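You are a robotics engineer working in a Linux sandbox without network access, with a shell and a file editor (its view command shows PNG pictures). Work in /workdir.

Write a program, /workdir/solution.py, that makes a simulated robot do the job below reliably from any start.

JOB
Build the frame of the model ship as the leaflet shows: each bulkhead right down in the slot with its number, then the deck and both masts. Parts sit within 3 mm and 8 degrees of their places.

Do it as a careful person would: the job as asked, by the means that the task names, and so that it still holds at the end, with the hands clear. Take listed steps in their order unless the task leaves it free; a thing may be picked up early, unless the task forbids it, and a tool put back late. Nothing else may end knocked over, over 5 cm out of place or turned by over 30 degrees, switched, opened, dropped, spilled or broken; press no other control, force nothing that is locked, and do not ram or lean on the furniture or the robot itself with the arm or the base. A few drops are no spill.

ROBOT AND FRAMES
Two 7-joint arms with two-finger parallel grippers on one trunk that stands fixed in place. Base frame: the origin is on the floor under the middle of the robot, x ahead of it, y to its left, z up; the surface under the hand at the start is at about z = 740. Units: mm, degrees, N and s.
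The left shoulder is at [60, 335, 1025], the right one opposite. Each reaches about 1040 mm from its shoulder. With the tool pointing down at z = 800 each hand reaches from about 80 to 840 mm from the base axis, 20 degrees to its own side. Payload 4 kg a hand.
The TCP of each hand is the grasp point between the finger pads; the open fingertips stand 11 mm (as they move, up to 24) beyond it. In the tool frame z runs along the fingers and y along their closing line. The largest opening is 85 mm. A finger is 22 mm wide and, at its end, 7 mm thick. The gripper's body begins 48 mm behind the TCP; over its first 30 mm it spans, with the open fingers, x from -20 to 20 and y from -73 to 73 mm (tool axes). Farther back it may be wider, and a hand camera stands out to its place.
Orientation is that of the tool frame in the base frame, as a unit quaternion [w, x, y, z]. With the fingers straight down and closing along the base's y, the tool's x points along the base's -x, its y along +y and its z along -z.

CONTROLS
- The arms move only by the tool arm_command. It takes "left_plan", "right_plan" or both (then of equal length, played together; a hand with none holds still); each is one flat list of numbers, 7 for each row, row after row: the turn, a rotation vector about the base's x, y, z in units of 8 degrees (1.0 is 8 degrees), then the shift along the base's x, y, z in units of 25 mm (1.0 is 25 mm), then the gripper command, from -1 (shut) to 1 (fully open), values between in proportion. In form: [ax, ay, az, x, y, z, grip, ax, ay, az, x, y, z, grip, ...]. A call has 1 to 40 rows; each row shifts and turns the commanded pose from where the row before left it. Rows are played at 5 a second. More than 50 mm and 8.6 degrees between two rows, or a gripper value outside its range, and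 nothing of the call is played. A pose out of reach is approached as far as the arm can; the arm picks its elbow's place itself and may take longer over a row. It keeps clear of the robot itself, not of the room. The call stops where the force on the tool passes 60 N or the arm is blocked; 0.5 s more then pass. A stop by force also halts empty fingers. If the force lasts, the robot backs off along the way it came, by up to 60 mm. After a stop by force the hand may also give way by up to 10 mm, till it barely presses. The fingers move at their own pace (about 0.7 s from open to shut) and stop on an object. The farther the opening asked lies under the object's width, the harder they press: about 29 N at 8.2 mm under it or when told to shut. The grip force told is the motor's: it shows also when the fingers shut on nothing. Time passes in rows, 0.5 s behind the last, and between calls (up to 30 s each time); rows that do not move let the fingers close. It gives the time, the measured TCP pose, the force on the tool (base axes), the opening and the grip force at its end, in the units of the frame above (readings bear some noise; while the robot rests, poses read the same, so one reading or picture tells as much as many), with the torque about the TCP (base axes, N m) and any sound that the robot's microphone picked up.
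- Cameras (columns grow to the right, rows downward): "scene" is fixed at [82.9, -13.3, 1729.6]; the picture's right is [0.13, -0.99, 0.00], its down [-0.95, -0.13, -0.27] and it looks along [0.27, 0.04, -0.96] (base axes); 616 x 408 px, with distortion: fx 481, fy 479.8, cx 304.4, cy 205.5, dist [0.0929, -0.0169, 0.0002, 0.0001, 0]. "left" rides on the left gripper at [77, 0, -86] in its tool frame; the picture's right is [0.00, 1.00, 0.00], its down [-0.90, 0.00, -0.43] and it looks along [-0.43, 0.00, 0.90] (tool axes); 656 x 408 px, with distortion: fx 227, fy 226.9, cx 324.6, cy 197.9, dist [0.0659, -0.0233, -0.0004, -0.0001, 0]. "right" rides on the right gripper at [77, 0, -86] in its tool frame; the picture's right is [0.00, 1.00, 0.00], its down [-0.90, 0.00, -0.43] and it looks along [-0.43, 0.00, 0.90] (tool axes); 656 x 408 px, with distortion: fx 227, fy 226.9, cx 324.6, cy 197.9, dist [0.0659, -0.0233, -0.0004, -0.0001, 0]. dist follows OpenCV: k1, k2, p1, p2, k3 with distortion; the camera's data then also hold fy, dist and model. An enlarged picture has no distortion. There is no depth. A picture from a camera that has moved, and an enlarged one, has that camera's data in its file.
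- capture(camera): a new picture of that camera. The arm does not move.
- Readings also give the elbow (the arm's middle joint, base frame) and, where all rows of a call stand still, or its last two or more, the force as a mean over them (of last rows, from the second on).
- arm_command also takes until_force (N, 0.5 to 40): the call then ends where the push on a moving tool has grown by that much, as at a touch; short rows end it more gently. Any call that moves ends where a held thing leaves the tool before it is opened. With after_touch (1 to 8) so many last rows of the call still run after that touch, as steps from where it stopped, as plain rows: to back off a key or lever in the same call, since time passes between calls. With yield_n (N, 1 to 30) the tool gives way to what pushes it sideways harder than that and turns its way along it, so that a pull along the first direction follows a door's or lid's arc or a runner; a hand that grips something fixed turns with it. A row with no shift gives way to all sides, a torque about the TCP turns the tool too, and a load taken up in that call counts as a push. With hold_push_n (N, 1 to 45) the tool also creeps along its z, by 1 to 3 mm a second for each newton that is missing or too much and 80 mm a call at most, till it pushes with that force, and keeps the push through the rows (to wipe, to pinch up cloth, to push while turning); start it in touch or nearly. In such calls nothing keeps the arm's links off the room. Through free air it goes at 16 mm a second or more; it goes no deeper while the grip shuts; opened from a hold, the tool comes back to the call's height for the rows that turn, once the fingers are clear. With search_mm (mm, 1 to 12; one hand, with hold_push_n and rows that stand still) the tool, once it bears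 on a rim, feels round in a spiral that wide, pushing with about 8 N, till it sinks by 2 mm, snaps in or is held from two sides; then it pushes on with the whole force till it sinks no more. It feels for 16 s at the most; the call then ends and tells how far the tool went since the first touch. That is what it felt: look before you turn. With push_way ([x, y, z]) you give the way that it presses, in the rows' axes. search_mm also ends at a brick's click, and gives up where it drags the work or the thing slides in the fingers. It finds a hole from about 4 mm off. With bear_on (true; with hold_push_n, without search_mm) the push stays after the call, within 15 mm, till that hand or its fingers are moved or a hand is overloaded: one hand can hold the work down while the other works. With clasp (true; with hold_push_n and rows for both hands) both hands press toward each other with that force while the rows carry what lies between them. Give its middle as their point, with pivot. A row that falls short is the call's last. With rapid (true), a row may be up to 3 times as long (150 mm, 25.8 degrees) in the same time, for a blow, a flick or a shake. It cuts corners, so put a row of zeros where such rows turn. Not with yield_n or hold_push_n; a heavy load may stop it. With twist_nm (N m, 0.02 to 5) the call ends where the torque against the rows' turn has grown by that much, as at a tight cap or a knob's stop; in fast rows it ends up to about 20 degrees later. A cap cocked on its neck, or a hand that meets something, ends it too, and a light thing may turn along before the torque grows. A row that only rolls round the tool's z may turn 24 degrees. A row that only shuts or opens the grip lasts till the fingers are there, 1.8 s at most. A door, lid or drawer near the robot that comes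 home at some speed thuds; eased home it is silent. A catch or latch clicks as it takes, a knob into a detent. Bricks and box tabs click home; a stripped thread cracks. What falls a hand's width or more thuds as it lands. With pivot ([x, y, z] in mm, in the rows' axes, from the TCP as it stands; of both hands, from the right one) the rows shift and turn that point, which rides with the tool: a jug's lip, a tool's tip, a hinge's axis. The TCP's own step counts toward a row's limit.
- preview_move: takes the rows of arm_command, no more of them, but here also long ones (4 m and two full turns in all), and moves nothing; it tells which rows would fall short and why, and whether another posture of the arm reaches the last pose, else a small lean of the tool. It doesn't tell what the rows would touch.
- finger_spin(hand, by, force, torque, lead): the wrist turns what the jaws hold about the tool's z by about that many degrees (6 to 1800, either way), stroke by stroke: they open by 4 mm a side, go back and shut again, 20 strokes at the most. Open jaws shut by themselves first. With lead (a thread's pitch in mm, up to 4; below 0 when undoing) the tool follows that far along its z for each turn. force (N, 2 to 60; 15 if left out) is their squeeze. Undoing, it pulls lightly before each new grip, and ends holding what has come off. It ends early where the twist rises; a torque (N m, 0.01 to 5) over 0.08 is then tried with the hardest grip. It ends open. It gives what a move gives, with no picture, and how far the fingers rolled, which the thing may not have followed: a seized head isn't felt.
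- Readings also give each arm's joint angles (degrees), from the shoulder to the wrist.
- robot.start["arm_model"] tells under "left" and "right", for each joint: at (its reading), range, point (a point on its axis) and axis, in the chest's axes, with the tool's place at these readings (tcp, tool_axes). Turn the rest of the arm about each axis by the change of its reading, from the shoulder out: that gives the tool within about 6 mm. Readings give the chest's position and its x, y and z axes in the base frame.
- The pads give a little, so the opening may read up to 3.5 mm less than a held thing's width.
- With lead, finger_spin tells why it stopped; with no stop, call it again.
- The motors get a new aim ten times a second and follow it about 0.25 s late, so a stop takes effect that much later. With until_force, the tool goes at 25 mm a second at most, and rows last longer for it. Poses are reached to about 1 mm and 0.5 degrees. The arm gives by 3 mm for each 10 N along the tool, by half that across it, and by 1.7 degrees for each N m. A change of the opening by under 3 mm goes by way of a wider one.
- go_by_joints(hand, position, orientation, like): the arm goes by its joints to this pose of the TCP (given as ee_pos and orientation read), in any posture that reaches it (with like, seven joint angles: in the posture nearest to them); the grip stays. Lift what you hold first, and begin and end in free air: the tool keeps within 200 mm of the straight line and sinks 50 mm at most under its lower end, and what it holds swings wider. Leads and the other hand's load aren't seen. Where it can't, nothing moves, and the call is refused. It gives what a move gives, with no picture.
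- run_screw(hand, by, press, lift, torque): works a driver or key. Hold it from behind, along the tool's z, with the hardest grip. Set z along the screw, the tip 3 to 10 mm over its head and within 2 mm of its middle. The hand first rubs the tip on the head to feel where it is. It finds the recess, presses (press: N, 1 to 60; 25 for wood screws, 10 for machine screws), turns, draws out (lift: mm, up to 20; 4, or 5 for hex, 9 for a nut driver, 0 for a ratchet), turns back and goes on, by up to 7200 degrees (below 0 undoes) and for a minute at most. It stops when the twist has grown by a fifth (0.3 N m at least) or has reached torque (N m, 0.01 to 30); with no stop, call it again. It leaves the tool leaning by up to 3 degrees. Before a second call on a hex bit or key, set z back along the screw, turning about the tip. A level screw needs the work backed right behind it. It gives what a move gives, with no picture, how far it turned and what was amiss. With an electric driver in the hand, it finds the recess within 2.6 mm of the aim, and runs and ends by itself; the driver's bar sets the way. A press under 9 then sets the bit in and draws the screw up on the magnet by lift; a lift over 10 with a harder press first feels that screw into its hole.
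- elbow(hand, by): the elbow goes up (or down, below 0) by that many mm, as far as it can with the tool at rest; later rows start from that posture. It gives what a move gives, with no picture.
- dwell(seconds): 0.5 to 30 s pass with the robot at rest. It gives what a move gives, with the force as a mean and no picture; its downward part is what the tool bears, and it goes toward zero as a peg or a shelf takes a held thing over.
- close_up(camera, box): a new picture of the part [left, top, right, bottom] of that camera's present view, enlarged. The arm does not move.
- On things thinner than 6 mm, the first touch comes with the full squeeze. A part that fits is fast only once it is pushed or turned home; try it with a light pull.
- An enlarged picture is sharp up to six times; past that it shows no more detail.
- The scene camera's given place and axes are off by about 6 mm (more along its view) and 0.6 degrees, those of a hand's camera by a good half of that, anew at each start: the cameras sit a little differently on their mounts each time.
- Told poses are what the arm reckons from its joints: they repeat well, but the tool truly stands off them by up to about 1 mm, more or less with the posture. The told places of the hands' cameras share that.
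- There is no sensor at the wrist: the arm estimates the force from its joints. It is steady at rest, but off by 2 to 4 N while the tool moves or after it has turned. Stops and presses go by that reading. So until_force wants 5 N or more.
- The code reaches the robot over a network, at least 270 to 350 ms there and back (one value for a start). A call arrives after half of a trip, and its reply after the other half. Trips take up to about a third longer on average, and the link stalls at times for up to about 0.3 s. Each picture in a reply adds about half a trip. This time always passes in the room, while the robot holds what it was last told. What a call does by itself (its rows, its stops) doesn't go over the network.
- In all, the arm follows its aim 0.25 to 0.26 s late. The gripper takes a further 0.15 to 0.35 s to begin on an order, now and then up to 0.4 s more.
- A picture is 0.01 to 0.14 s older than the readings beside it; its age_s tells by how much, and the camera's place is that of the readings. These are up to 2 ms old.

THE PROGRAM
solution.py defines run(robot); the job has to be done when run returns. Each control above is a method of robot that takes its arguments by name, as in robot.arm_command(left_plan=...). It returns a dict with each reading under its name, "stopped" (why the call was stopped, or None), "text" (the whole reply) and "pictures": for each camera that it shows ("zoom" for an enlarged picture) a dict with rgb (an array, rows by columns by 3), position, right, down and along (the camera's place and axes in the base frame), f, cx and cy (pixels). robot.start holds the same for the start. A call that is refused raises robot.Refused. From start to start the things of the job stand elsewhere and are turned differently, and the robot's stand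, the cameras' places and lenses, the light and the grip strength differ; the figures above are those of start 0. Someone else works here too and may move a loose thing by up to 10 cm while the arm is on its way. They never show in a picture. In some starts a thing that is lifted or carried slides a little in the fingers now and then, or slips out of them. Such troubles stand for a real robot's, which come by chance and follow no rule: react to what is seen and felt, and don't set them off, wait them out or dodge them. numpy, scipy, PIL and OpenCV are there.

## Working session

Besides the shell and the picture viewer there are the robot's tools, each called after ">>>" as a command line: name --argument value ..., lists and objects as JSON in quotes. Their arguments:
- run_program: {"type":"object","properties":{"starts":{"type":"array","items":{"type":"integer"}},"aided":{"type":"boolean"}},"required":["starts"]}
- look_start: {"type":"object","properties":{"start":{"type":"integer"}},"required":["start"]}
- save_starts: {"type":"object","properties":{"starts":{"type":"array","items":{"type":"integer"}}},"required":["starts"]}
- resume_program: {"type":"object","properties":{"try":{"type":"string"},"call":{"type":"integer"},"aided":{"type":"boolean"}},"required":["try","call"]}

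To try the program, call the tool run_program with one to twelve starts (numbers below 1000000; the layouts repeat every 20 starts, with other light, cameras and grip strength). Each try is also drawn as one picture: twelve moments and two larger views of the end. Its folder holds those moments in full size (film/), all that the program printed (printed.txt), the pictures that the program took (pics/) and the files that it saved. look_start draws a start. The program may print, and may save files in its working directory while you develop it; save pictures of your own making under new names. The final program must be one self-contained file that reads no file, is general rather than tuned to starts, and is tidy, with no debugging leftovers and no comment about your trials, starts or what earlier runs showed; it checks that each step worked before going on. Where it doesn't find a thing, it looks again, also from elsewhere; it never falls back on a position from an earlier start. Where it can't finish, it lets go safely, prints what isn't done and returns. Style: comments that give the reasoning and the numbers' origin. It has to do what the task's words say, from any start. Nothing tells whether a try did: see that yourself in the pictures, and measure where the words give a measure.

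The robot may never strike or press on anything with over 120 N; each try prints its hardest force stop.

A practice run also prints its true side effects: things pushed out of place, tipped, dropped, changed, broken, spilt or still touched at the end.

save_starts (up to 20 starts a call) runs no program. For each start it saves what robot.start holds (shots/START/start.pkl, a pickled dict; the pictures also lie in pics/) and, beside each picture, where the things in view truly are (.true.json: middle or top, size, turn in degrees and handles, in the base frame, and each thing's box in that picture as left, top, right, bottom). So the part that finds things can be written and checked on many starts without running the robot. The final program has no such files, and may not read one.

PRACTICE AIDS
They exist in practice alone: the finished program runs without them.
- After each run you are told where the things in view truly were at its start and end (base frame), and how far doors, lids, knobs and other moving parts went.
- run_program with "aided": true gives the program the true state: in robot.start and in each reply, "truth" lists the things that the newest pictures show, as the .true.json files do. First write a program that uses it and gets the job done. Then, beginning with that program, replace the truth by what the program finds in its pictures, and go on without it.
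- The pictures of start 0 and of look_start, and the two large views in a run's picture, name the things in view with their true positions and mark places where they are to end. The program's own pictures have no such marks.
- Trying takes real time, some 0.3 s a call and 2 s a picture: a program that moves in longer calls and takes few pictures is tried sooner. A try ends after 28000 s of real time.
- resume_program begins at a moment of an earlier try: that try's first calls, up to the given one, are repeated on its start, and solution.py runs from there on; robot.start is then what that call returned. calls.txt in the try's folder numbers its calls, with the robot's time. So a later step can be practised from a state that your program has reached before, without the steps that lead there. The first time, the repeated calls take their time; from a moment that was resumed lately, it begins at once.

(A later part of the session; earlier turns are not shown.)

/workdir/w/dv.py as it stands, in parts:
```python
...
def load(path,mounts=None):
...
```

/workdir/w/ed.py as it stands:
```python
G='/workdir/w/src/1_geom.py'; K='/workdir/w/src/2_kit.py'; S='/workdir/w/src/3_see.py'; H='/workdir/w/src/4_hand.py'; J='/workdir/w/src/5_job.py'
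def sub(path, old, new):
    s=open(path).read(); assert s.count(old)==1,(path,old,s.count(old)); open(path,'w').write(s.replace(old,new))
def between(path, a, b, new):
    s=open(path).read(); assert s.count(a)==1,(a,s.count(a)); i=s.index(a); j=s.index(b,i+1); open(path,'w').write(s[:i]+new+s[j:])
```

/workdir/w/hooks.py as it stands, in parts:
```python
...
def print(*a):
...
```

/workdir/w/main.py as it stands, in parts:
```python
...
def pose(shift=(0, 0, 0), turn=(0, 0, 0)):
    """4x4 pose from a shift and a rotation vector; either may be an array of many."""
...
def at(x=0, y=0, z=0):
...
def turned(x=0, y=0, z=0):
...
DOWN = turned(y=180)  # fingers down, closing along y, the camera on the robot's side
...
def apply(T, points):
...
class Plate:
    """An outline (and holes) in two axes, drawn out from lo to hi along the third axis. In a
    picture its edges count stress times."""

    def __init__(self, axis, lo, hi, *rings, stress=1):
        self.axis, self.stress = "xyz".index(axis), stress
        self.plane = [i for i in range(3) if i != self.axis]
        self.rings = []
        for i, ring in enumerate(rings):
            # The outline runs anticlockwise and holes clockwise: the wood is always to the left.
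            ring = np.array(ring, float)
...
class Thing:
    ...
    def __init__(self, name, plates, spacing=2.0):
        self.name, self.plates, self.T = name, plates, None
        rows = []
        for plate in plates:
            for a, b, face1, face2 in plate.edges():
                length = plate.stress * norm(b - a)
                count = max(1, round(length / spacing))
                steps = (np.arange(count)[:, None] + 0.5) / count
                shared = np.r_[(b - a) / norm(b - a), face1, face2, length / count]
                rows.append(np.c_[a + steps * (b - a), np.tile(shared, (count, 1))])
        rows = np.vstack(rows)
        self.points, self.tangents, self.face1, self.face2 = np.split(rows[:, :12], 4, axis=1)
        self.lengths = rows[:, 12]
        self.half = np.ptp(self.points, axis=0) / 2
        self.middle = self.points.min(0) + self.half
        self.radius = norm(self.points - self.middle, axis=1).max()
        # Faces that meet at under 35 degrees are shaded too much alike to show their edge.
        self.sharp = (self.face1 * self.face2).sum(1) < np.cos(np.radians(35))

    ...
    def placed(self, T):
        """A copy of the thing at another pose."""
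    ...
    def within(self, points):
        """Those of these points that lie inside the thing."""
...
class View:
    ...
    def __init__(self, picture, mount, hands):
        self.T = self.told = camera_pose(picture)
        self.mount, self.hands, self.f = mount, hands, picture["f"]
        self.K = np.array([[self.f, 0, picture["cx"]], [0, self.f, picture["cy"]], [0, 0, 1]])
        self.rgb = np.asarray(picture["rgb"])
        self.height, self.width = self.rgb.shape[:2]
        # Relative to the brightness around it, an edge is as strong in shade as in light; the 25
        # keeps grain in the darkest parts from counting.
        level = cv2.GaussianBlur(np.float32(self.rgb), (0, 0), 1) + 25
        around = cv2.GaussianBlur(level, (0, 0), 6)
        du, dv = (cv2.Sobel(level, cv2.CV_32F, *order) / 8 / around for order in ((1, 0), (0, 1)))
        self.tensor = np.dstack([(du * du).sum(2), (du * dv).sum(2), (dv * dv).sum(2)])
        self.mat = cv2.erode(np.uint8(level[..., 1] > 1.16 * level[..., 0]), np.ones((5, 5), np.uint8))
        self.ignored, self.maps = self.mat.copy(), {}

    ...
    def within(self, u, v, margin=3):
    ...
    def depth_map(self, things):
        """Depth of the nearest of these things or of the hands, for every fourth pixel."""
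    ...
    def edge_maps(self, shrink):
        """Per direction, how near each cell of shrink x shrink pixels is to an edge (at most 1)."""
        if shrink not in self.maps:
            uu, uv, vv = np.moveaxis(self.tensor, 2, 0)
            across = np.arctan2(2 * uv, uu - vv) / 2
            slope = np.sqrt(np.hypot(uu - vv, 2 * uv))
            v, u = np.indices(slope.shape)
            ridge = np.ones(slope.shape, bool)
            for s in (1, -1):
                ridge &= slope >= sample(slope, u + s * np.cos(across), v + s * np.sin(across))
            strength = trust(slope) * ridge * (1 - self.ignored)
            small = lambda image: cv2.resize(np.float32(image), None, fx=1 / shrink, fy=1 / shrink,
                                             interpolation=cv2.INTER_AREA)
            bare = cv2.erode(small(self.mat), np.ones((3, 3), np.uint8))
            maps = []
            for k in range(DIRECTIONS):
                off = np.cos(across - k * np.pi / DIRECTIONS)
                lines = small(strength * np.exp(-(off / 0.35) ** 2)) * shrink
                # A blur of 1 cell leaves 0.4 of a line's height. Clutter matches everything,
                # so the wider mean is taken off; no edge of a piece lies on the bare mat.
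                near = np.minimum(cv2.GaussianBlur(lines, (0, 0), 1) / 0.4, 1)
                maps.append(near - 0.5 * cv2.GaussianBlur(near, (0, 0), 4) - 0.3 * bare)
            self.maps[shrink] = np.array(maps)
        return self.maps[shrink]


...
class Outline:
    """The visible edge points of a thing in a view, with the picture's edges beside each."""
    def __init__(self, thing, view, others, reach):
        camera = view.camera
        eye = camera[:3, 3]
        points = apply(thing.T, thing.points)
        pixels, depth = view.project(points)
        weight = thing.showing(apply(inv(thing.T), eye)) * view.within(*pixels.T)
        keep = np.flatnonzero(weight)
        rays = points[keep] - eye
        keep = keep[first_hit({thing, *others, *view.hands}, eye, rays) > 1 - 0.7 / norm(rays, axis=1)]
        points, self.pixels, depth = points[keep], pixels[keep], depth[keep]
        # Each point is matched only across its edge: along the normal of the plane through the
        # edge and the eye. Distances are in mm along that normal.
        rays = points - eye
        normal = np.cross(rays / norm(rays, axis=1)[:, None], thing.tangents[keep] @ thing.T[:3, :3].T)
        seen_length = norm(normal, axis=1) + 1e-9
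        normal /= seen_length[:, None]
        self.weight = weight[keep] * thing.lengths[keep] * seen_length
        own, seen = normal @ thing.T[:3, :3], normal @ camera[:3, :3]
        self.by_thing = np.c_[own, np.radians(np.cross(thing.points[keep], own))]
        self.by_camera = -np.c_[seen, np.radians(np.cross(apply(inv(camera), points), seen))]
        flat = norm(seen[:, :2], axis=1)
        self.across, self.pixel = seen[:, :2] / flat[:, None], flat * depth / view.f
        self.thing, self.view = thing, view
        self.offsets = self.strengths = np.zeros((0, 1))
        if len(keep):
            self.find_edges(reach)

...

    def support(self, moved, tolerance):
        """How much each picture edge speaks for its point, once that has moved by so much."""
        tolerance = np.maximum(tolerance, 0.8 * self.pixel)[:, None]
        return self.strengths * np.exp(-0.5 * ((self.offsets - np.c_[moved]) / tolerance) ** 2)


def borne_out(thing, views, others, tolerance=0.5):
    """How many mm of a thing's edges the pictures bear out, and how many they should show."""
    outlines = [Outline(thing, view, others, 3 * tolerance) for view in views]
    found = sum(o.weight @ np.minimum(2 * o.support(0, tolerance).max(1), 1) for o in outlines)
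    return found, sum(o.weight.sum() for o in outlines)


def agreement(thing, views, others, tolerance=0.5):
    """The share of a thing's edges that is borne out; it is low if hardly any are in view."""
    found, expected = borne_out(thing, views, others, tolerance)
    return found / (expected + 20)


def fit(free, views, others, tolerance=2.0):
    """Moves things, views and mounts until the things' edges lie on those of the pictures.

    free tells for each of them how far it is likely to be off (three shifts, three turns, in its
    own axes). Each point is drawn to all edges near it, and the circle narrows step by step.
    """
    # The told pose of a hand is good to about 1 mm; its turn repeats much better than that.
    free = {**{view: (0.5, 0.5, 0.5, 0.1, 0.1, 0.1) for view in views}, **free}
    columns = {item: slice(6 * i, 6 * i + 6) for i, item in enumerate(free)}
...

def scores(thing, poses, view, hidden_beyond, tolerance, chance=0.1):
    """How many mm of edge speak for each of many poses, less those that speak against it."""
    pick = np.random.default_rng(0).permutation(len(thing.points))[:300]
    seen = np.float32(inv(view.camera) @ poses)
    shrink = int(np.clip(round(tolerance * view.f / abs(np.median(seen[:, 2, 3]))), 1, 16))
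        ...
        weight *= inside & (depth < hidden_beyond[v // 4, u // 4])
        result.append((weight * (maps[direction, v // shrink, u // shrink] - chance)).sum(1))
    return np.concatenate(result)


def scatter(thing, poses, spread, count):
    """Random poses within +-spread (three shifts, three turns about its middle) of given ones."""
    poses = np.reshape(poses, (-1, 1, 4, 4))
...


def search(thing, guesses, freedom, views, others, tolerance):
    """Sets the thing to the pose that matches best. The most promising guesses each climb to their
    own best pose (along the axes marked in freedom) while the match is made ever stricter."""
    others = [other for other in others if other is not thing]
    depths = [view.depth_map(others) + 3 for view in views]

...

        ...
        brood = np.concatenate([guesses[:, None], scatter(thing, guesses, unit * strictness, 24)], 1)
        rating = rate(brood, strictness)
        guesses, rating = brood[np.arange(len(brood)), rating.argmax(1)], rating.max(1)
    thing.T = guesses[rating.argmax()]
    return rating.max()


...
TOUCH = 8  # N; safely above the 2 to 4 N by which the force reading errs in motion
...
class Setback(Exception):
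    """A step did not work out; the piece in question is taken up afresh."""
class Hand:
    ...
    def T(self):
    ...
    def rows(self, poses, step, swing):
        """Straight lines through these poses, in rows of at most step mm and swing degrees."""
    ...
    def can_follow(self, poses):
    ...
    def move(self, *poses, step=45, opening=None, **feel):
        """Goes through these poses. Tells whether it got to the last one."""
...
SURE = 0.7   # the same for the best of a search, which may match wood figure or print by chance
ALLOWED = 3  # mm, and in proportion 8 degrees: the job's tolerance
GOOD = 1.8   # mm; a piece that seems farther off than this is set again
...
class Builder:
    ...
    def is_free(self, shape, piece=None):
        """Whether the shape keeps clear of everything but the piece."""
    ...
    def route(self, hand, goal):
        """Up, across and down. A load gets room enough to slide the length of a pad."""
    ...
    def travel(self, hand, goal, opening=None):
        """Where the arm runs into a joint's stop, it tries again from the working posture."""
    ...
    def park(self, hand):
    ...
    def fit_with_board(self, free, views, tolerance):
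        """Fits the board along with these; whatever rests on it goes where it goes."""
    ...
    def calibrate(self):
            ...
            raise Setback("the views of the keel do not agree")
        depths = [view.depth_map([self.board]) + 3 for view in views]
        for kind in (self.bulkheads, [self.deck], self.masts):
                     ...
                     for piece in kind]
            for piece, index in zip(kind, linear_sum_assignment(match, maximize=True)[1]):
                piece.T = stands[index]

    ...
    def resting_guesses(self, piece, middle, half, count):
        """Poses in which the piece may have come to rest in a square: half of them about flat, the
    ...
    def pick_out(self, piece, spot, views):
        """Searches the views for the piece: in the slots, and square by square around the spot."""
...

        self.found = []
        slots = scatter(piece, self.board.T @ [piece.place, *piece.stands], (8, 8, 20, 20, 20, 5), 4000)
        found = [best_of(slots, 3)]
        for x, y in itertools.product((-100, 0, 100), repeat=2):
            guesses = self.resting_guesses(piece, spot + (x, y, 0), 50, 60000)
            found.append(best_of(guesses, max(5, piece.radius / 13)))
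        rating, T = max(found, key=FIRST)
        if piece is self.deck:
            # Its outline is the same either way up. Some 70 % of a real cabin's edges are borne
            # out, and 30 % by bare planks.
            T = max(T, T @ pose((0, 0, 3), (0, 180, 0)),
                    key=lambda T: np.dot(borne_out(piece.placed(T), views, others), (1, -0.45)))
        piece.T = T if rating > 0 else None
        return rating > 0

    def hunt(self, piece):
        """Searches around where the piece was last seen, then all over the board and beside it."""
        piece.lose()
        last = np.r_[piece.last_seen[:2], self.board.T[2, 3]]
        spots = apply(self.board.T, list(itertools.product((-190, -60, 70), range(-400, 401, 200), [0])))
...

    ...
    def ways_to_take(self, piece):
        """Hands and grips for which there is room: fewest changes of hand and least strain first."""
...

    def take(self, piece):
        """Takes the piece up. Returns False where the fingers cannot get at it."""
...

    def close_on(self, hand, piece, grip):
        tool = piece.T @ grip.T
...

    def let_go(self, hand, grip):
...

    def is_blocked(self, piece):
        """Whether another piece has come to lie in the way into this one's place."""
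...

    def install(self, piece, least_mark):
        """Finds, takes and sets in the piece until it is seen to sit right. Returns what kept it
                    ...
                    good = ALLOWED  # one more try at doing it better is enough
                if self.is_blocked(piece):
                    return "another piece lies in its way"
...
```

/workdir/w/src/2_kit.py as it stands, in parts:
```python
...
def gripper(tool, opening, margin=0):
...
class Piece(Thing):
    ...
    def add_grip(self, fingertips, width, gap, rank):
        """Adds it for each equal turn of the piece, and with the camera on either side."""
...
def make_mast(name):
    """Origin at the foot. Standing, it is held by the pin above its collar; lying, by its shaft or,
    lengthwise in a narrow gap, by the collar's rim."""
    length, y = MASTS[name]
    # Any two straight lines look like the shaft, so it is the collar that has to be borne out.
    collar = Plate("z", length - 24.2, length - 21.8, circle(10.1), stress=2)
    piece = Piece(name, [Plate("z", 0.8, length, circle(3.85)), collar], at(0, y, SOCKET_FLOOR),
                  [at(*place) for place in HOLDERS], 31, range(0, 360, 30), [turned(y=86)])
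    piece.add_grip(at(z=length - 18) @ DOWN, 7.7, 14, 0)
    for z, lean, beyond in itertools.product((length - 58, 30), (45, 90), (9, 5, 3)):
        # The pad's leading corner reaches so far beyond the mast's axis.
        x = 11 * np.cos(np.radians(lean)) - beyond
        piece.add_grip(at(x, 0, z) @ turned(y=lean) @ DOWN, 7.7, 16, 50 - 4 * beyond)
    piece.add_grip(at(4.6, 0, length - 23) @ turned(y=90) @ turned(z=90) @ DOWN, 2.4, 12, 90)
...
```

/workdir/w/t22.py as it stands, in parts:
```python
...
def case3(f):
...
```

```bash
cd /workdir/w; export OMP_NUM_THREADS=1; timeout 570 python3 t26.py; cat > t27.py <<'E'
import pickle,numpy as np
R=pickle.load(open('rows26.pkl','rb'))
def s(r):
    f=r[3]; e=1e-6
    return f"{r[0]:22s}{r[1]:5s} d{r[2]:4.0f} shaft L{f[2]:5.0f} sh {f[0]/(f[2]+e):.2f} nov {f[1]/(f[2]+e):.2f} map {f[3]/(f[4]+e):.2f} | collar L{f[7]:4.0f} sh {f[5]/(f[7]+e):.2f} nov {f[6]/(f[7]+e):.2f} map {f[8]/(f[9]+e):.2f}"
got={r[0] for r in R if r[1]=='cand'}
for r in R:
    if r[1]=='true': print(s(r),'' if r[0] in got else 'MISSED')
F=[r for r in R if r[1]=='false']
F.sort(key=lambda r:-(r[3][1]+2*r[3][6])/(r[3][2]+2*r[3][7]+100))
print()
for r in F[:22]: print(s(r))
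E
python3 t27.py
```

```text
014_start0/hunt139    true  d   1 shaft L  407 sh 0.78 nov 0.59 map 0.32 | collar L 255 sh 0.87 nov 0.73 map 0.35 
014_start0/hunt143    true  d   1 shaft L  408 sh 0.77 nov 0.58 map 0.32 | collar L 255 sh 0.80 nov 0.64 map 0.32 
014_start0/hunt147    true  d   1 shaft L   82 sh 0.83 nov 0.66 map 0.54 | collar L  24 sh 0.90 nov 0.90 map 0.60 
014_start0/hunt207    true  d   1 shaft L  543 sh 0.89 nov 0.72 map 0.44 | collar L 256 sh 0.85 nov 0.77 map 0.39 
014_start1/hunt135    true  d   1 shaft L  495 sh 0.78 nov 0.69 map 0.39 | collar L 249 sh 0.90 nov 0.65 map 0.36 
014_start1/hunt139    true  d   1 shaft L  605 sh 0.65 nov 0.47 map 0.21 | collar L 223 sh 0.75 nov 0.43 map 0.21 
014_start1/hunt143    true  d   1 shaft L  181 sh 0.89 nov 0.74 map 0.36 | collar L 147 sh 0.88 nov 0.57 map 0.30 MISSED
014_start1/hunt147    true  d   1 shaft L  634 sh 0.78 nov 0.60 map 0.33 | collar L 239 sh 0.85 nov 0.50 map 0.25 
014_start1/hunt153    true  d   1 shaft L  181 sh 0.86 nov 0.78 map 0.48 | collar L 110 sh 0.93 nov 0.80 map 0.47 MISSED
014_start1/hunt203    true  d   1 shaft L  531 sh 0.86 nov 0.72 map 0.43 | collar L 252 sh 0.82 nov 0.75 map 0.36 
014_start1/hunt233    true  d   1 shaft L  629 sh 0.76 nov 0.58 map 0.29 | collar L 237 sh 0.83 nov 0.51 map 0.24 
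014_start2/hunt127    true  d   1 shaft L  395 sh 0.79 nov 0.59 map 0.37 | collar L 255 sh 0.81 nov 0.69 map 0.32 
014_start2/hunt143    true  d   1 shaft L  537 sh 0.88 nov 0.71 map 0.41 | collar L 251 sh 0.81 nov 0.70 map 0.35 
014_start2/hunt147    true  d   1 shaft L  530 sh 0.89 nov 0.71 map 0.42 | collar L 251 sh 0.81 nov 0.65 map 0.32 
014_start2/hunt151    true  d   1 shaft L  123 sh 0.92 nov 0.78 map 0.54 | collar L  36 sh 0.96 nov 0.96 map 0.47 
014_start3/hunt129    true  d   2 shaft L  382 sh 0.82 nov 0.66 map 0.40 | collar L 261 sh 0.81 nov 0.70 map 0.35 
014_start3/hunt145    true  d   1 shaft L  771 sh 0.78 nov 0.67 map 0.36 | collar L 233 sh 0.67 nov 0.53 map 0.22 
015_start0/hunt127    true  d   1 shaft L  858 sh 0.85 nov 0.83 map 0.45 | collar L 192 sh 0.62 nov 0.40 map 0.18 
015_start0/hunt133    true  d   0 shaft L  765 sh 0.74 nov 0.63 map 0.34 | collar L 219 sh 0.82 nov 0.58 map 0.30 
015_start0/hunt149    true  d   0 shaft L  540 sh 0.86 nov 0.70 map 0.39 | collar L 251 sh 0.82 nov 0.65 map 0.30 
015_start0/hunt155    true  d   1 shaft L 1043 sh 0.66 nov 0.66 map 0.36 | collar L 205 sh 0.56 nov 0.56 map 0.26 
015_start0/hunt159    true  d   1 shaft L 1025 sh 0.71 nov 0.71 map 0.37 | collar L 216 sh 0.58 nov 0.58 map 0.26 
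015_start1/hunt127    true  d   1 shaft L  657 sh 0.78 nov 0.62 map 0.37 | collar L 212 sh 0.77 nov 0.66 map 0.33 
015_start1/hunt133    true  d   2 shaft L  524 sh 0.77 nov 0.66 map 0.40 | collar L 219 sh 0.86 nov 0.86 map 0.47 
015_start1/hunt161    true  d   0 shaft L  995 sh 0.67 nov 0.63 map 0.35 | collar L 179 sh 0.59 nov 0.48 map 0.23 
015_start1/hunt165    true  d   1 shaft L  977 sh 0.69 nov 0.66 map 0.35 | collar L 166 sh 0.50 nov 0.43 map 0.17 
015_start1/hunt169    true  d   1 shaft L  752 sh 0.57 nov 0.52 map 0.31 | collar L 139 sh 0.54 nov 0.43 map 0.19 
015_start1/hunt173    true  d   0 shaft L  907 sh 0.56 nov 0.53 map 0.29 | collar L 149 sh 0.43 nov 0.40 map 0.13 
015_start1/hunt177    true  d   3 shaft L  879 sh 0.60 nov 0.56 map 0.28 | collar L 132 sh 0.39 nov 0.29 map 0.14 
015_start1/hunt185    true  d   3 shaft L   64 sh 0.53 nov 0.46 map 0.37 | collar L  36 sh 0.58 nov 0.55 map 0.36 MISSED
015_start1/hunt245    true  d   1 shaft L  907 sh 0.56 nov 0.53 map 0.31 | collar L 149 sh 0.39 nov 0.35 map 0.13 
015_start12/hunt127   true  d   1 shaft L  850 sh 0.75 nov 0.75 map 0.44 | collar L 208 sh 0.58 nov 0.58 map 0.27 
015_start12/hunt145   true  d   1 shaft L  568 sh 0.79 nov 0.63 map 0.34 | collar L 252 sh 0.76 nov 0.68 map 0.33 
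015_start12/hunt155   true  d   2 shaft L   76 sh 0.06 nov 0.03 map -0.01 | collar L  37 sh 0.64 nov 0.46 map 0.20 MISSED
015_start12/hunt159   true  d   1 shaft L  464 sh 0.82 nov 0.51 map 0.29 | collar L 122 sh 0.78 nov 0.69 map 0.43 MISSED
015_start12/hunt177   true  d   1 shaft L  220 sh 0.25 nov 0.14 map 0.05 | collar L 134 sh 0.27 nov 0.21 map 0.09 MISSED
015_start12/hunt183   true  d   1 shaft L  317 sh 0.83 nov 0.65 map 0.40 | collar L 189 sh 0.85 nov 0.80 map 0.53 
015_start12/hunt195   true  d   1 shaft L  771 sh 0.69 nov 0.68 map 0.39 | collar L 162 sh 0.66 nov 0.63 map 0.28 
015_start4/hunt129    true  d   1 shaft L  397 sh 0.60 nov 0.56 map 0.34 | collar L 142 sh 0.71 nov 0.69 map 0.32 
015_start4/hunt137    true  d   1 shaft L  681 sh 0.70 nov 0.68 map 0.36 | collar L 153 sh 0.69 nov 0.69 map 0.30 
015_start4/hunt195    true  d   1 shaft L  981 sh 0.80 nov 0.73 map 0.45 | collar L 184 sh 0.62 nov 0.62 map 0.29 
015_start5/hunt127    true  d   1 shaft L  856 sh 0.83 nov 0.79 map 0.44 | collar L 202 sh 0.69 nov 0.69 map 0.34 
015_start5/hunt133    true  d   1 shaft L  862 sh 0.83 nov 0.83 map 0.51 | collar L 204 sh 0.66 nov 0.66 map 0.32 
015_start5/hunt153    true  d   0 shaft L  980 sh 0.66 nov 0.63 map 0.39 | collar L 189 sh 0.60 nov 0.52 map 0.23 
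015_start5/hunt157    true  d   0 shaft L  993 sh 0.65 nov 0.62 map 0.35 | collar L 169 sh 0.59 nov 0.55 map 0.24 
015_start9/hunt127    true  d   1 shaft L  796 sh 0.72 nov 0.69 map 0.47 | collar L 222 sh 0.72 nov 0.72 map 0.38 
015_start9/hunt145    true  d   1 shaft L  510 sh 0.89 nov 0.77 map 0.49 | collar L 254 sh 0.88 nov 0.81 map 0.42 
015_start9/hunt151    true  d   1 shaft L  951 sh 0.71 nov 0.55 map 0.27 | collar L 202 sh 0.71 nov 0.45 map 0.21 MISSED
015_start9/hunt155    true  d   2 shaft L  619 sh 0.61 nov 0.45 map 0.30 | collar L  82 sh 0.06 nov 0.03 map 0.01 MISSED
015_start9/hunt159    true  d   1 shaft L 1012 sh 0.66 nov 0.55 map 0.37 | collar L 202 sh 0.77 nov 0.46 map 0.28 

015_start5/hunt157    false d  99 shaft L  603 sh 0.85 nov 0.81 map 0.30 | collar L  70 sh 0.05 nov 0.05 map 0.03
014_start2/hunt147    false d 188 shaft L  397 sh 0.92 nov 0.92 map 0.68 | collar L  66 sh 0.05 nov 0.01 map -0.08
015_start1/hunt201    false d 305 shaft L  191 sh 0.89 nov 0.88 map 0.58 | collar L   0 sh 0.00 nov 0.00 map 0.00
015_start12/hunt159   false d 122 shaft L  588 sh 0.88 nov 0.84 map 0.54 | collar L 105 sh 0.20 nov 0.07 map 0.05
015_start12/hunt195   false d 166 shaft L  476 sh 0.89 nov 0.88 map 0.64 | collar L 101 sh 0.13 nov 0.08 map 0.06
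015_start0/hunt149    false d 206 shaft L  382 sh 0.92 nov 0.92 map 0.56 | collar L  74 sh 0.09 nov 0.00 map -0.10
015_start4/hunt137    false d 160 shaft L  498 sh 0.90 nov 0.90 map 0.60 | collar L 146 sh 0.16 nov 0.16 map 0.10
015_start1/hunt201    false d 337 shaft L  236 sh 0.91 nov 0.91 map 0.53 | collar L  27 sh 0.00 nov 0.00 map 0.00
015_start12/hunt155   false d  87 shaft L  879 sh 0.82 nov 0.77 map 0.39 | collar L 165 sh 0.11 nov 0.11 map 0.06
015_start1/hunt207    false d 177 shaft L  332 sh 0.92 nov 0.92 map 0.56 | collar L  69 sh 0.03 nov 0.00 map -0.06
015_start5/hunt157    false d  39 shaft L  833 sh 0.74 nov 0.73 map 0.40 | collar L 107 sh 0.16 nov 0.00 map -0.30
014_start2/hunt179    false d 252 shaft L  817 sh 0.74 nov 0.73 map 0.46 | collar L 147 sh 0.24 nov 0.14 map 0.09
014_start1/hunt173    false d 329 shaft L  196 sh 0.94 nov 0.94 map 0.62 | collar L  28 sh 0.01 nov 0.01 map 0.00
015_start12/hunt163   false d 146 shaft L  574 sh 0.79 nov 0.70 map 0.37 | collar L  69 sh 0.15 nov 0.15 map 0.08
014_start2/hunt127    false d 209 shaft L  305 sh 0.92 nov 0.92 map 0.59 | collar L  67 sh 0.04 nov 0.00 map -0.10
015_start5/hunt133    false d  82 shaft L  458 sh 0.81 nov 0.76 map 0.50 | collar L  57 sh 0.21 nov 0.00 map -0.14
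015_start1/hunt185    false d 160 shaft L  843 sh 0.77 nov 0.71 map 0.46 | collar L 149 sh 0.16 nov 0.14 map 0.12
014_start1/hunt147    false d 195 shaft L  177 sh 0.94 nov 0.94 map 0.67 | collar L  24 sh 0.01 nov 0.01 map 0.00
014_start3/hunt145    false d  94 shaft L  613 sh 0.79 nov 0.72 map 0.32 | collar L  95 sh 0.17 nov 0.13 map 0.07
014_start1/hunt233    false d 196 shaft L  179 sh 0.95 nov 0.95 map 0.64 | collar L  26 sh 0.01 nov 0.01 map -0.00
014_start1/hunt143    false d 149 shaft L  723 sh 0.79 nov 0.74 map 0.50 | collar L 159 sh 0.14 nov 0.14 map 0.08
014_start2/hunt179    false d 297 shaft L  872 sh 0.73 nov 0.69 map 0.44 | collar L 151 sh 0.16 nov 0.13 map 0.13
```

```bash
cd /workdir/w; cat >> t27.py <<'E'
print('XXXX')
m=lambda r:min(r[3][1]/(r[3][2]+40),r[3][6]/(r[3][7]+20))
F.sort(key=lambda r:-m(r))
for r in F[:14]: print(s(r),round(m(r),2))
print(np.sort([round(m(r),2) for r in R if r[1]=='true']))
print(np.sort([round(m(r),2) for r in R if r[1]=='near'])[-20:])
E
python3 t27.py | sed -n '/XXXX/,$p'
```

```text
XXXX
014_start0/hunt147    false d  35 shaft L   60 sh 0.84 nov 0.71 map 0.52 | collar L  42 sh 0.93 nov 0.87 map 0.48 0.43
015_start4/hunt129    false d  60 shaft L  259 sh 0.48 nov 0.46 map 0.22 | collar L 136 sh 0.70 nov 0.69 map 0.35 0.4
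015_start12/hunt127   false d  62 shaft L  645 sh 0.39 nov 0.37 map 0.20 | collar L 207 sh 0.63 nov 0.63 map 0.31 0.35
015_start1/hunt169    false d 163 shaft L  148 sh 0.81 nov 0.55 map 0.31 | collar L  34 sh 0.84 nov 0.50 map 0.16 0.32
014_start2/hunt151    false d  68 shaft L  229 sh 0.47 nov 0.47 map 0.17 | collar L  50 sh 0.42 nov 0.42 map 0.19 0.3
015_start12/hunt301   false d 348 shaft L  108 sh 0.60 nov 0.40 map 0.34 | collar L  24 sh 1.00 nov 0.70 map 0.31 0.29
014_start1/hunt173    false d 460 shaft L  553 sh 0.32 nov 0.31 map 0.16 | collar L  50 sh 0.43 nov 0.43 map 0.22 0.29
015_start1/hunt207    false d 379 shaft L  139 sh 0.62 nov 0.37 map 0.17 | collar L  28 sh 0.94 nov 0.53 map 0.27 0.29
015_start4/hunt195    false d  89 shaft L  759 sh 0.30 nov 0.30 map 0.10 | collar L 182 sh 0.62 nov 0.62 map 0.31 0.28
015_start5/hunt127    false d  62 shaft L  857 sh 0.42 nov 0.28 map 0.04 | collar L 202 sh 0.73 nov 0.73 map 0.35 0.27
015_start1/hunt207    false d 380 shaft L  142 sh 0.57 nov 0.33 map 0.32 | collar L  29 sh 0.99 nov 0.48 map 0.18 0.26
015_start12/hunt257   false d 629 shaft L  882 sh 0.28 nov 0.28 map 0.16 | collar L 149 sh 0.28 nov 0.28 map 0.18 0.25
015_start9/hunt127    false d 141 shaft L  224 sh 0.45 nov 0.45 map 0.27 | collar L  47 sh 0.35 nov 0.35 map 0.23 0.25
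015_start1/hunt185    false d 119 shaft L  319 sh 0.33 nov 0.29 map 0.13 | collar L 181 sh 0.30 nov 0.26 map 0.09 0.24
[0.02 0.02 0.11 0.25 0.28 0.31 0.35 0.36 0.38 0.38 0.39 0.41 0.42 0.43
 0.44 0.46 0.47 0.47 0.47 0.49 0.5  0.51 0.51 0.51 0.53 0.53 0.53 0.53
 0.53 0.54 0.56 0.56 0.58 0.58 0.59 0.59 0.6  0.6  0.6  0.6  0.6  0.61
 0.62 0.62 0.64 0.64 0.65 0.67 0.67 0.71]
[0.01 0.04 0.04 0.08 0.08 0.12 0.38 0.38 0.51]
```

```bash
cd /workdir/w; export OMP_NUM_THREADS=1; grep -h -A6 "PICK.*mast True" ../runs/015_*/log.txt | grep LOC | cut -c1-150; python3 - <<'E'
from ed import *
sub(G,'''    """An outline (and holes) in two axes, drawn out from lo to hi along the third axis. In a
    picture its edges count stress times."""''','''    """An outline (and holes) in two axes, drawn out from lo to hi along the third axis. The edges
    of a stressed plate count so many times, and have to be seen apart from the rest of the thing."""''')
sub(G,'''face1, face2, length / count]''','''face1, face2, length / count, plate.stress]''')
sub(G,'''        self.lengths = rows[:, 12]
''','''        self.lengths, self.parts = rows[:, 12], np.float32(rows[:, 13:] == np.unique(rows[:, 13]))
''')
sub(K,'stress=2','stress=3')
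sub(S,'''        self.weight = weight[keep] * thing.lengths[keep] * seen_length
''','''        self.weight, self.parts = weight[keep] * thing.lengths[keep] * seen_length, thing.parts[keep]
''')
between(S,'''def borne_out(''','''def fit(''','''def borne_out(thing, views, others, tolerance=0.5):
    """For each part of a thing, the mm of edge that the pictures bear out, and those in view."""
    found = expected = 0
    for view in views:
        o = Outline(thing, view, others, 3 * tolerance)
        u, v = np.int32(o.pixels.T + 0.5)
        matched = np.minimum(2 * o.support(0, tolerance).max(1), 1) * (1 - view.ignored[v, u])
        found, expected = found + o.weight * matched @ o.parts, expected + o.weight @ o.parts
    return found, expected


def agreement(thing, views, others, tolerance=0.5):
    """The share of a thing's edges that is borne out; it is low if hardly any are in view."""
    found, expected = borne_out(thing, views, others, tolerance)
    return min(found / (expected + 20))


''')
sub(S,'''    """How many mm of edge speak for each of many poses, less those that speak against it."""''','''    """How many mm of each part's edges speak for each of many poses, beyond what chance gives."""''')
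sub(S,''' - chance)).sum(1))''',''' - chance)) @ thing.parts[pick])''')
between(S,'''def scatter(''','''def scatter(thing''' if 0 else '''    """Random poses''','''def rater(views, others):
    """A function that rates poses of a thing by these views; its weakest part counts threefold."""
    depths = [view.depth_map(others) + 3 for view in views]

    def rate(thing, poses, tolerance):
        parts = sum(scores(thing, poses.reshape(-1, 4, 4), view, depth, tolerance)
                    for view, depth in zip(views, depths))
        return (parts.sum(1) + 2 * parts.min(1)).reshape(poses.shape[:-2])

    return rate


def scatter(thing, poses, spread, count):
''')
between(S,'''    others = [other for other in others if other is not thing]''','''    unit = ''','''    rate = rater(views, [other for other in others if other is not thing])
    guesses = np.reshape(guesses, (-1, 4, 4))
    rating = rate(thing, guesses, tolerance)
''')
sub(S,'rating = rate(brood, strictness)','rating = rate(thing, brood, strictness)')
sub(S,'''    thing.T = guesses[rating.argmax()]
    return rating.max()
''','''    thing.T = guesses[rating.argmax()]
''')
sub(S,', tolerance, chance=0.1):',', tolerance):')
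sub(S,' - chance))',' - 0.1))')
sub(S,'''        self.ignored, self.maps = self.mat.copy(), {}''','''        self.ignored, self.maps = np.zeros_like(self.mat), {}''')
sub(S,'''ridge * (1 - self.ignored)''','''ridge * (1 - (self.ignored | self.mat))''')
between(J,'''        depths = [view.depth_map([self.board]) + 3''','''            for piece, index in zip''','''        rate = rater(views, [self.board])
        for kind in (self.bulkheads, [self.deck], self.masts):
            stands = self.board.T @ kind[0].stands
            match = [rate(piece, stands, 0.7) for piece in kind]
''')
between(J,'''        depths = [view.depth_map(others) + 3 for view in views]''','''    def hunt(self''','''        slots = scatter(piece, self.board.T @ [piece.place, *piece.stands], (8, 8, 20, 20, 20, 5), 4000)
        squares = (self.resting_guesses(piece, spot + (x, y, 0), 50, 60000)
                   for x, y in itertools.product((-100, 0, 100), repeat=2))
        found = []
        self.found = []
        for guesses in itertools.chain([slots], squares):
            search(piece, guesses, (1,) * 6, views, others, max(5, piece.radius / 13))
            self.fit_with_board({piece: (3,) * 6}, views, 2)
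            self.found.append((np.dot((1, -0.3), borne_out(piece, views, others)).sum(), agreement(piece, views, others), piece.T))
            if agreement(piece, views, others) > NEW:
                found.append(piece.T)
        if piece is self.deck:  # its outline is the same either way up; only the cabin tells
            found += [T @ pose((0, 0, 3), (0, 180, 0)) for T in found]
        piece.T = max(found, default=None,
                      key=lambda T: np.dot((1, -NEW), borne_out(piece.placed(T), views, others)).sum())
        return piece.T is not None

''')
sub(J,'''ALLOWED = 3 ''','''NEW = 0.35   # the same, counting only edges that no known thing accounts for
ALLOWED = 3 ''')
E
cat > t28.py <<'E'
from t22 import *
L=sys.argv[2:]
for f in L[int(sys.argv[1])::2]:
    f=f'/workdir/runs/{f}.pkl'
    H,V,p,c=case3(f); t=time.time()
    ok=b.pick_out(p,H['spot'],V)
    R=[(round(r),round(float(a),2),round(norm(apply(T,p.middle)-c))) for r,a,T in sorted(b.found,key=lambda x:-x[0])]
    print(f[-22:-4],p.name,(c-H['spot'])[:2].round(),'none' if not ok else 'OK ' if norm(p.centre-c)<3.5 else 'BAD','true',[r for r in R if r[2]<4][:1],sum(r[2]<4 for r in R),'false',[r for r in R if r[2]>=4 and r[1]>.3][:2],'maxagr',max([r for r in R if r[2]>=4]+[(0,0)],key=lambda r:r[1]),round(time.time()-t),flush=True)
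E
L="014_start1/hunt143 014_start1/hunt153 015_start12/hunt159 015_start9/hunt151 015_start1/hunt161 015_start1/hunt165 015_start4/hunt129 015_start4/hunt137 015_start12/hunt301 015_start1/hunt207 015_start0/hunt127 015_start5/hunt157 014_start3/hunt145 014_start1/hunt139 014_start7/hunt129 014_start0/hunt127 014_start0/hunt101 010_start1/hunt093 010_start12/hunt017 010_start1/hunt105 010_start5/hunt075 014_start3/hunt095"
(timeout 570 python3 t28.py 0 $L > o0.txt 2>&1 &  timeout 570 python3 t28.py 1 $L > o1.txt 2>&1; wait); sort o0.txt o1.txt
```

```text
660.7 LOC short mast [131, 132] OK agr [0.86, 0.85] brd 0.94 off [-162.3  -96.5  -45.1  -84.5   10.2  -11. ] misfit 194.1 B [442.4   0.8 750.3  -0. ] 
742.2 LOC short mast [137, 138] OK agr [0.83, 0.87] brd 0.81 off [ 32.   13.1  34.4  -4.1 -82.1  -4.9] misfit 48.7 B [442.5  -0.7 749.8   0.1] TRUE d=
854.6 LOC tall mast [153, 154] OK agr [0.87, 0.9] brd 0.93 off [-178.6  177.8  -50.9    3.1    1.9    0.1] misfit 257.1 B [442.   -0.1 752.5  -0. ] TR
966.9 LOC tall mast [163, 164] OK agr [0.9, 0.89] brd 0.92 off [-125.2  122.3  -45.6   74.7   44.5    1.2] misfit 180.9 B [443.2  -1.1 750.9   0.5] TR
637.2 LOC short mast [131, 132] OK agr [0.9, 0.81] brd 0.86 off [-62.9 -51.9 -48.  -36.3  17.9   7.1] misfit 94.6 B [492.1   1.1 750.3  -0.3] TRUE d=[
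703.2 LOC short mast [137, 138] OK agr [0.88, 0.86] brd 0.8 off [ -33.4   22.3   45.8  -73.2 -128.9    0.1] misfit 87.9 B [490.8   1.2 750.    0. ] TR
1385.3 LOC tall mast [205, 206] FAIL agr [0.17, 0.1] brd 0.87 off [-196.5 -265.3   10.8  -87.9   10.     7.6] misfit 330.3 B [491.8   0.1 750.2  -0. ]
3015.0 LOC tall mast [347, 348] FAIL agr [0.14, 0.19] brd 0.93 off [-108.7 -118.8  -45.4    4.7  -89.1   -4.1] misfit 240.9 B [490.4   1.4 750.7   0.1
630.6 LOC short mast [131, 132] OK agr [0.86, 0.88] brd 0.91 off [-138.3  -89.   -46.2  -70.4   49.3   -8.3] misfit 170.8 B [543.1 -47.9 751.4  -0.4] 
755.4 LOC tall mast [149, 150] OK agr [0.85, 0.87] brd 0.78 off [-53.   47.1 -49.5  14.4   8.9   1.1] misfit 86.4 B [543.2 -49.1 750.7  -0.1] TRUE d=[
956.1 LOC tall mast [167, 168] FAIL agr [0.15, 0.04] brd 0.87 off [-108.    44.6  -45.    10.4  -90.1  -10. ] misfit 213.9 B [541.3 -52.6 751.6  -0. ]
1115.0 LOC tall mast [181, 182] FAIL agr [0.18, 0.05] brd 0.95 off [-108.7 -118.6  -45.4   -3.9  -89.6    4.2] misfit 240.9 B [541.9 -48.  751.9  -0.1
1170.5 LOC tall mast [187, 188] OK agr [0.82, 0.83] brd 0.94 off [ 21.6 -85.9  77.   11.7 158.7  -2.3] misfit 117.3 B [542.3 -48.5 751.8   0. ] TRUE d
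1519.6 LOC tall mast [215, 216] FAIL agr [0.26, 0.2] brd 0.89 off [-109.  -118.1  -45.6   -9.6  -89.1   10.4] misfit 241.1 B [542.7 -49.  751.9  -0.3]
2299.5 LOC tall mast [285, 286] FAIL agr [0.17, 0.13] brd 0.86 off [-108.9 -117.8  -44.8   -8.3  -89.8    8.7] misfit 240.7 B [542.6 -49.4 751.8  -0.4
2444.3 LOC tall mast [299, 300] FAIL agr [0.04, 0.1] brd 0.95 off [-109.    42.7  -45.7    0.4  -89.9   -0.2] misfit 214.5 B [542.  -51.5 751.8  -0.2]
2942.8 LOC tall mast [339, 340] FAIL agr [0.05, 0.19] brd 0.29 off [-130.4   39.2  -41.   -24.4  -86.8    9.3] misfit 231.0 B [552.  -63.2 748.7  -0.7
3011.7 LOC tall mast [347, 348] FAIL agr [0.05, 0.09] brd 0.72 off [-23.   -6.  -21.5  -4.   16.6  -2.2] misfit 32.0 B [545.5  73.6 750.1 -10.5] TRUE 
627.3 LOC short mast [131, 132] OK agr [0.87, 0.89] brd 0.81 off [-150.5 -115.4  -44.7  -85.4   -7.4    8.2] misfit 196.1 B [441.3  50.6 749.9  -0. ] 
692.1 LOC short mast [137, 138] OK agr [0.86, 0.87] brd 0.92 off [-64.6 -32.9 -45.5 -76.9 -38.2  -5.5] misfit 129.8 B [440.9  50.3 749.5   0.1] TRUE d
899.0 LOC tall mast [161, 162] OK agr [0.83, 0.75] brd 0.89 off [-128.9  128.9  -45.7   36.1   67.1    2.9] misfit 187.9 B [442.3  49.9 751.1   0.4] T
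619.5 LOC short mast [131, 132] OK agr [0.87, 0.9] brd 0.93 off [-181.9 -141.4  -18.8  -52.1   90.2    0.3] misfit 231.2 B [544.3   1.2 750.7  -0.1] T
740.7 LOC tall mast [149, 150] OK agr [0.89, 0.89] brd 0.92 off [-177.8  176.7  -50.7   -3.1   -0.     0. ] misfit 258.3 B [542.8   1.6 751.3   0. ] T
911.2 LOC tall mast [163, 164] OK agr [0.77, 0.71] brd 0.64 off [-6.4 30.7 35.5 77.6 42.8 -2.5] misfit 49.3 B [543.6  -0.6 749.6   0.1] TRUE d=[ 1.6 -
010_start1/hunt093 bulkhead 7 [96. 18.] OK  true [(253, 0.56, 1)] 1 false [(104, 0.43, 186), (89, 0.42, 159)] maxagr (26, 0.5, 295) 38
010_start1/hunt105 bulkhead 8 [1. 4.] OK  true [(522, 0.8, 1)] 1 false [(111, 0.49, 141), (80, 0.41, 66)] maxagr (111, 0.49, 141) 39
010_start5/hunt075 bulkhead 7 [-137.   -7.] BAD true [(119, 0.68, 1)] 1 false [(139, 0.51, 98), (94, 0.41, 108)] maxagr (139, 0.51, 98) 39
014_start0/hunt101 bulkhead 8 [-77.   5.] OK  true [(382, 0.76, 1)] 1 false [(68, 0.48, 134), (41, 0.6, 129)] maxagr (41, 0.6, 129) 37
014_start0/hunt127 deck [ 1. -2.] OK  true [(900, 0.52, 1)] 2 false [] maxagr (-5, 0.3, 59) 42
014_start1/hunt139 short mast [  27. -108.] OK  true [(291, 0.45, 1)] 1 false [] maxagr (13, 0.28, 237) 39
014_start1/hunt143 short mast [-103. -108.] none true [] 0 false [] maxagr (11, 0.28, 160) 39
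014_start1/hunt153 short mast [-104.   92.] none true [] 0 false [] maxagr (-20, 0.22, 74) 35
014_start3/hunt095 bulkhead 8 [ -0. -33.] OK  true [(333, 0.7, 1)] 2 false [(72, 0.44, 194), (42, 0.35, 31)] maxagr (72, 0.44, 194) 40
014_start3/hunt145 tall mast [-28.  15.] OK  true [(526, 0.57, 1)] 1 false [] maxagr (198, 0.21, 82) 40
014_start7/hunt129 deck [115. -16.] OK  true [] 0 false [(1099, 0.82, 15), (498, 0.46, 58)] maxagr (1099, 0.82, 15) 39
015_start0/hunt127 short mast [-61.  28.] OK  true [(588, 0.45, 1)] 2 false [(171, 0.38, 61), (167, 0.38, 61)] maxagr (171, 0.38, 61) 37
015_start1/hunt161 tall mast [ 35. -25.] OK  true [(444, 0.48, 0)] 1 false [] maxagr (112, 0.3, 88) 37
015_start1/hunt165 tall mast [ -7. -86.] OK  true [(543, 0.51, 1)] 1 false [(94, 0.37, 90)] maxagr (94, 0.37, 90) 36
015_start1/hunt207 tall mast [124. 314.] BAD true [] 0 false [(45, 0.4, 386)] maxagr (45, 0.4, 386) 36
015_start4/hunt129 short mast [111.  77.] OK  true [(265, 0.51, 3)] 1 false [(211, 0.44, 60)] maxagr (211, 0.44, 60) 37
015_start4/hunt137 short mast [41.  1.] OK  true [(447, 0.67, 1)] 2 false [(186, 0.32, 62)] maxagr (186, 0.32, 62) 37
015_start5/hunt157 tall mast [-10. -64.] OK  true [(605, 0.59, 0)] 2 false [] maxagr (29, 0.29, 142) 36
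015_start9/hunt151 tall mast [ 24. -31.] OK  true [(338, 0.44, 1)] 1 false [] maxagr (30, 0.24, 121) 39
10_start12/hunt017 bulkhead 1 [-13. -15.] OK  true [(371, 0.65, 1)] 1 false [(149, 0.53, 110), (90, 0.42, 95)] maxagr (36, 0.66, 68) 39
15_start12/hunt159 tall mast [-25. -52.] none true [] 0 false [] maxagr (25, 0.26, 61) 39
15_start12/hunt301 tall mast [309. 220.] none true [] 0 false [] maxagr (25, 0.25, 344) 35
```

```bash
cd /workdir/w; export OMP_NUM_THREADS=1; python3 - <<'E'
from ed import *
between(J,'''        found = []
        self.found = []''','''    def hunt(self''','''
        def surplus(T, chance):
            return np.dot((1, -chance), borne_out(piece.placed(T), views, others))

        found = []
        for guesses in itertools.chain([slots], squares):
            search(piece, guesses, (1,) * 6, views, others, max(5, piece.radius / 13))
            self.fit_with_board({piece: (3,) * 6}, views, 2)
            # Clutter bears out up to a third of any outline; a piece shows 200 mm and more beyond.
            beyond = surplus(piece.T, 0.35)
            if beyond.min() > 0 and beyond.sum() > 150:
                found.append(piece.T)
        if piece is self.deck:  # its outline is the same either way up; only the cabin tells
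            found += [T @ pose((0, 0, 3), (0, 180, 0)) for T in found]
        piece.T = max(found, key=lambda T: surplus(T, 0.45).sum(), default=None)
        return piece.T is not None

''')
sub(J,'''NEW = 0.35   # the same, counting only edges that no known thing accounts for
''','')
sub(K,'''    piece.add_grip(at(z=length - 18) @ DOWN, 7.7, 14, 0)
''','''    piece.add_grip(at(z=length - 18) @ DOWN, 7.7, 14, 0)
    piece.add_grip(at(z=20), 7.7, 14, 30)
''')
sub(K,'''(length - 58, 30), (45, 90), (9, 5, 3)):
        # The pad's leading corner reaches so far beyond the mast's axis.
        x = 11 * np.cos(np.radians(lean)) - beyond
        piece.add_grip(at(x, 0, z) @ turned(y=lean) @ DOWN, 7.7, 16,''','''(length - 58, 30), (45, 90, 135), (9, 5, 3)):
        # The pad's leading corner reaches so far beyond the mast's axis.
        x = 11 * abs(np.cos(np.radians(lean))) - beyond
        piece.add_grip(at(x, 0, z) @ turned(y=lean) @ DOWN, 7.7, 12,''')
sub(K,'''Standing, it is held by the pin above its collar; lying, by its shaft or,
    lengthwise in a narrow gap, by the collar's rim."""''','''It is held by the pin above its collar; once fallen, by its foot, by
    its shaft or, lengthwise in a narrow gap, by the collar's rim."""''')
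between(J,'''    def take(self, piece):''','''    def close_on(''','''    def is_under(self, shape, others):
        """Whether any of the others is in the way of the shape's going straight up."""
        swept = (shape.cloud + np.arange(3, 100, 2.5)[:, None, None] * (0, 0, 1)).reshape(-1, 3)
        return any(len(other.within(swept)) for other in others if other.T is not None)

    def way_out(self, piece, grip):
        """The shortest level shift that takes the held piece out from under the others."""
        for length, bearing in [(0, 0), *itertools.product(range(10, 70, 10), range(0, 360, 20))]:
            slide = [pose(apply(turned(z=bearing), (x, 0, 4))) for x in range(length + 1)[::5]]
            if all(self.is_free(shape, piece) for T in slide[1:]
                   for shape in (piece.placed(T @ piece.T), gripper(T @ piece.T @ grip.T, grip.width))):
                if not self.is_under(piece.placed(slide[-1] @ piece.T), set(self.pieces) - {piece}):
                    return slide[-1]
        return at(z=4)

    def take(self, piece):
        """Takes the piece up. Returns False where the fingers cannot get at it."""
        for hand, grip in itertools.islice(self.ways_to_take(piece), 12):
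            tool = piece.T @ grip.T
            self.park(hand.other)
            if hand.can_follow([*self.route(hand, tool @ at(z=-50)), tool]):
                piece.taken_from, out = piece.T, self.way_out(piece, grip)
                self.travel(hand, tool @ at(z=-50), grip.opening)
                self.close_on(hand, piece, grip)
                self.lift(hand, out)
                return True
        return False

    def lift(self, hand, out):
        """No piece weighs even 1 N: what resists being lifted is put back rather than forced."""
        start = hand.aim
        hand.move(at(z=4) @ start, out @ start, at(z=40) @ out @ start, step=5, until_force=TOUCH)
        if hand.readings["stopped"] or hand.touching:
            hand.move(start, step=5, until_force=TOUCH * 3)
            self.let_go(hand, hand.grip)
            raise Setback("it is caught on something")

''')
between(J,'''    def is_blocked(self''','''    def install(self''','')
sub(J,'''                if self.is_blocked(piece):''','''                if self.is_under(piece.placed(self.board.T @ piece.place), set(self.pieces) - {piece, *self.done}):''')
E
cat > t29.py <<'E'
from t22 import *
import re
# nominal mast locates with the new measure
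for d in sorted(glob.glob('/workdir/runs/013_start*'))[int(sys.argv[1])::2]:
    out=[]
    for l in open(d+'/log.txt'):
        m=re.match(r'\S+ LOC (\w+ mast) \[(.*?)\] OK.*off \[(.*?)\]',l)
        if not m: continue
        V=[load(f'{d}/v{i:03d}.pkl') for i in eval('['+m.group(2)+']')]
        for t in (b.board,b.leaflet,*b.pieces): t.T=V[-1].p['things'].get(t.name)
        p=[q for q in b.masts if q.name==m.group(1)][0]; o=np.array(m.group(3).split(),float)
        p.T=b.board.T@p.place@pose(o[:3],o[3:])
        b.fit_with_board({p:(2,)*6},V,2); f,e=borne_out(p,V,b.things); out.append(f/(e+20))
    print(d[-3:],'shaft',np.array(out)[:,0],'\n    collar',np.array(out)[:,1])
E
(timeout 570 python3 t29.py 0 > o0.txt 2>&1 &  timeout 570 python3 t29.py 1 > o1.txt 2>&1; wait); cat o0.txt o1.txt; grep -h -A3 "close_on" ../runs/01[345]_*/log.txt | grep "mv" | awk 'NR%3==0' | sed 's/.*F \[//;s/\].*//' | python3 -c "
import sys,numpy as np
F=np.array([eval(l) for l in sys.stdin]); n=np.linalg.norm(F,axis=1); print(len(n),np.sort(n)[-12:].round(1),np.sort(F[:,2])[:6])"
```

```text
101 shaft [0.75 0.88 0.87 0.77 0.86 0.77 0.88 0.82 0.8  0.85 0.78 0.89] 
    collar [0.89 0.79 0.73 0.82 0.88 0.89 0.63 0.6  0.61 0.87 0.73 0.61]
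103 shaft [0.74 0.87 0.87 0.73 0.85 0.78 0.92 0.82 0.77 0.86 0.83 0.91] 
    collar [0.89 0.76 0.76 0.66 0.87 0.89 0.74 0.57 0.58 0.86 0.73 0.71]
105 shaft [0.75 0.9  0.88 0.71 0.84 0.72 0.87 0.84 0.8  0.85 0.85 0.89] 
    collar [0.88 0.73 0.77 0.69 0.88 0.89 0.65 0.59 0.6  0.88 0.75 0.73]
107 shaft [0.74 0.9  0.87 0.76 0.83 0.74 0.86 0.8  0.81 0.83 0.8  0.9 ] 
    collar [0.88 0.78 0.81 0.68 0.84 0.89 0.5  0.59 0.62 0.86 0.79 0.7 ]
102 shaft [0.7  0.91 0.86 0.73 0.86 0.74 0.93 0.82 0.78 0.85 0.81 0.91] 
    collar [0.94 0.77 0.77 0.65 0.87 0.89 0.72 0.6  0.57 0.86 0.71 0.75]
104 shaft [0.76 0.82 0.87 0.73 0.85 0.77 0.92 0.83 0.78 0.82 0.78 0.82 0.77 0.82 0.81 0.87 0.87 0.9 ] 
    collar [0.87 0.76 0.81 0.7  0.86 0.89 0.75 0.58 0.54 0.49 0.57 0.5  0.43 0.45 0.54 0.89 0.76 0.74]
106 shaft [0.71 0.9  0.86 0.81 0.87 0.74 0.87 0.82 0.75 0.84 0.84 0.89] 
    collar [0.93 0.77 0.78 0.81 0.87 0.92 0.62 0.54 0.58 0.87 0.78 0.74]
108 shaft [0.75 0.9  0.88 0.8  0.87 0.76 0.93 0.81 0.78 0.83 0.79 0.89] 
    collar [0.9  0.82 0.76 0.83 0.87 0.9  0.77 0.66 0.66 0.88 0.79 0.74]
274 [ 3.7  3.7  3.7  3.8  3.8  3.9  4.3  4.4  4.5  4.6  4.8 17.2] [-17.   -4.4  -4.   -3.7  -3.7  -3.7]
```

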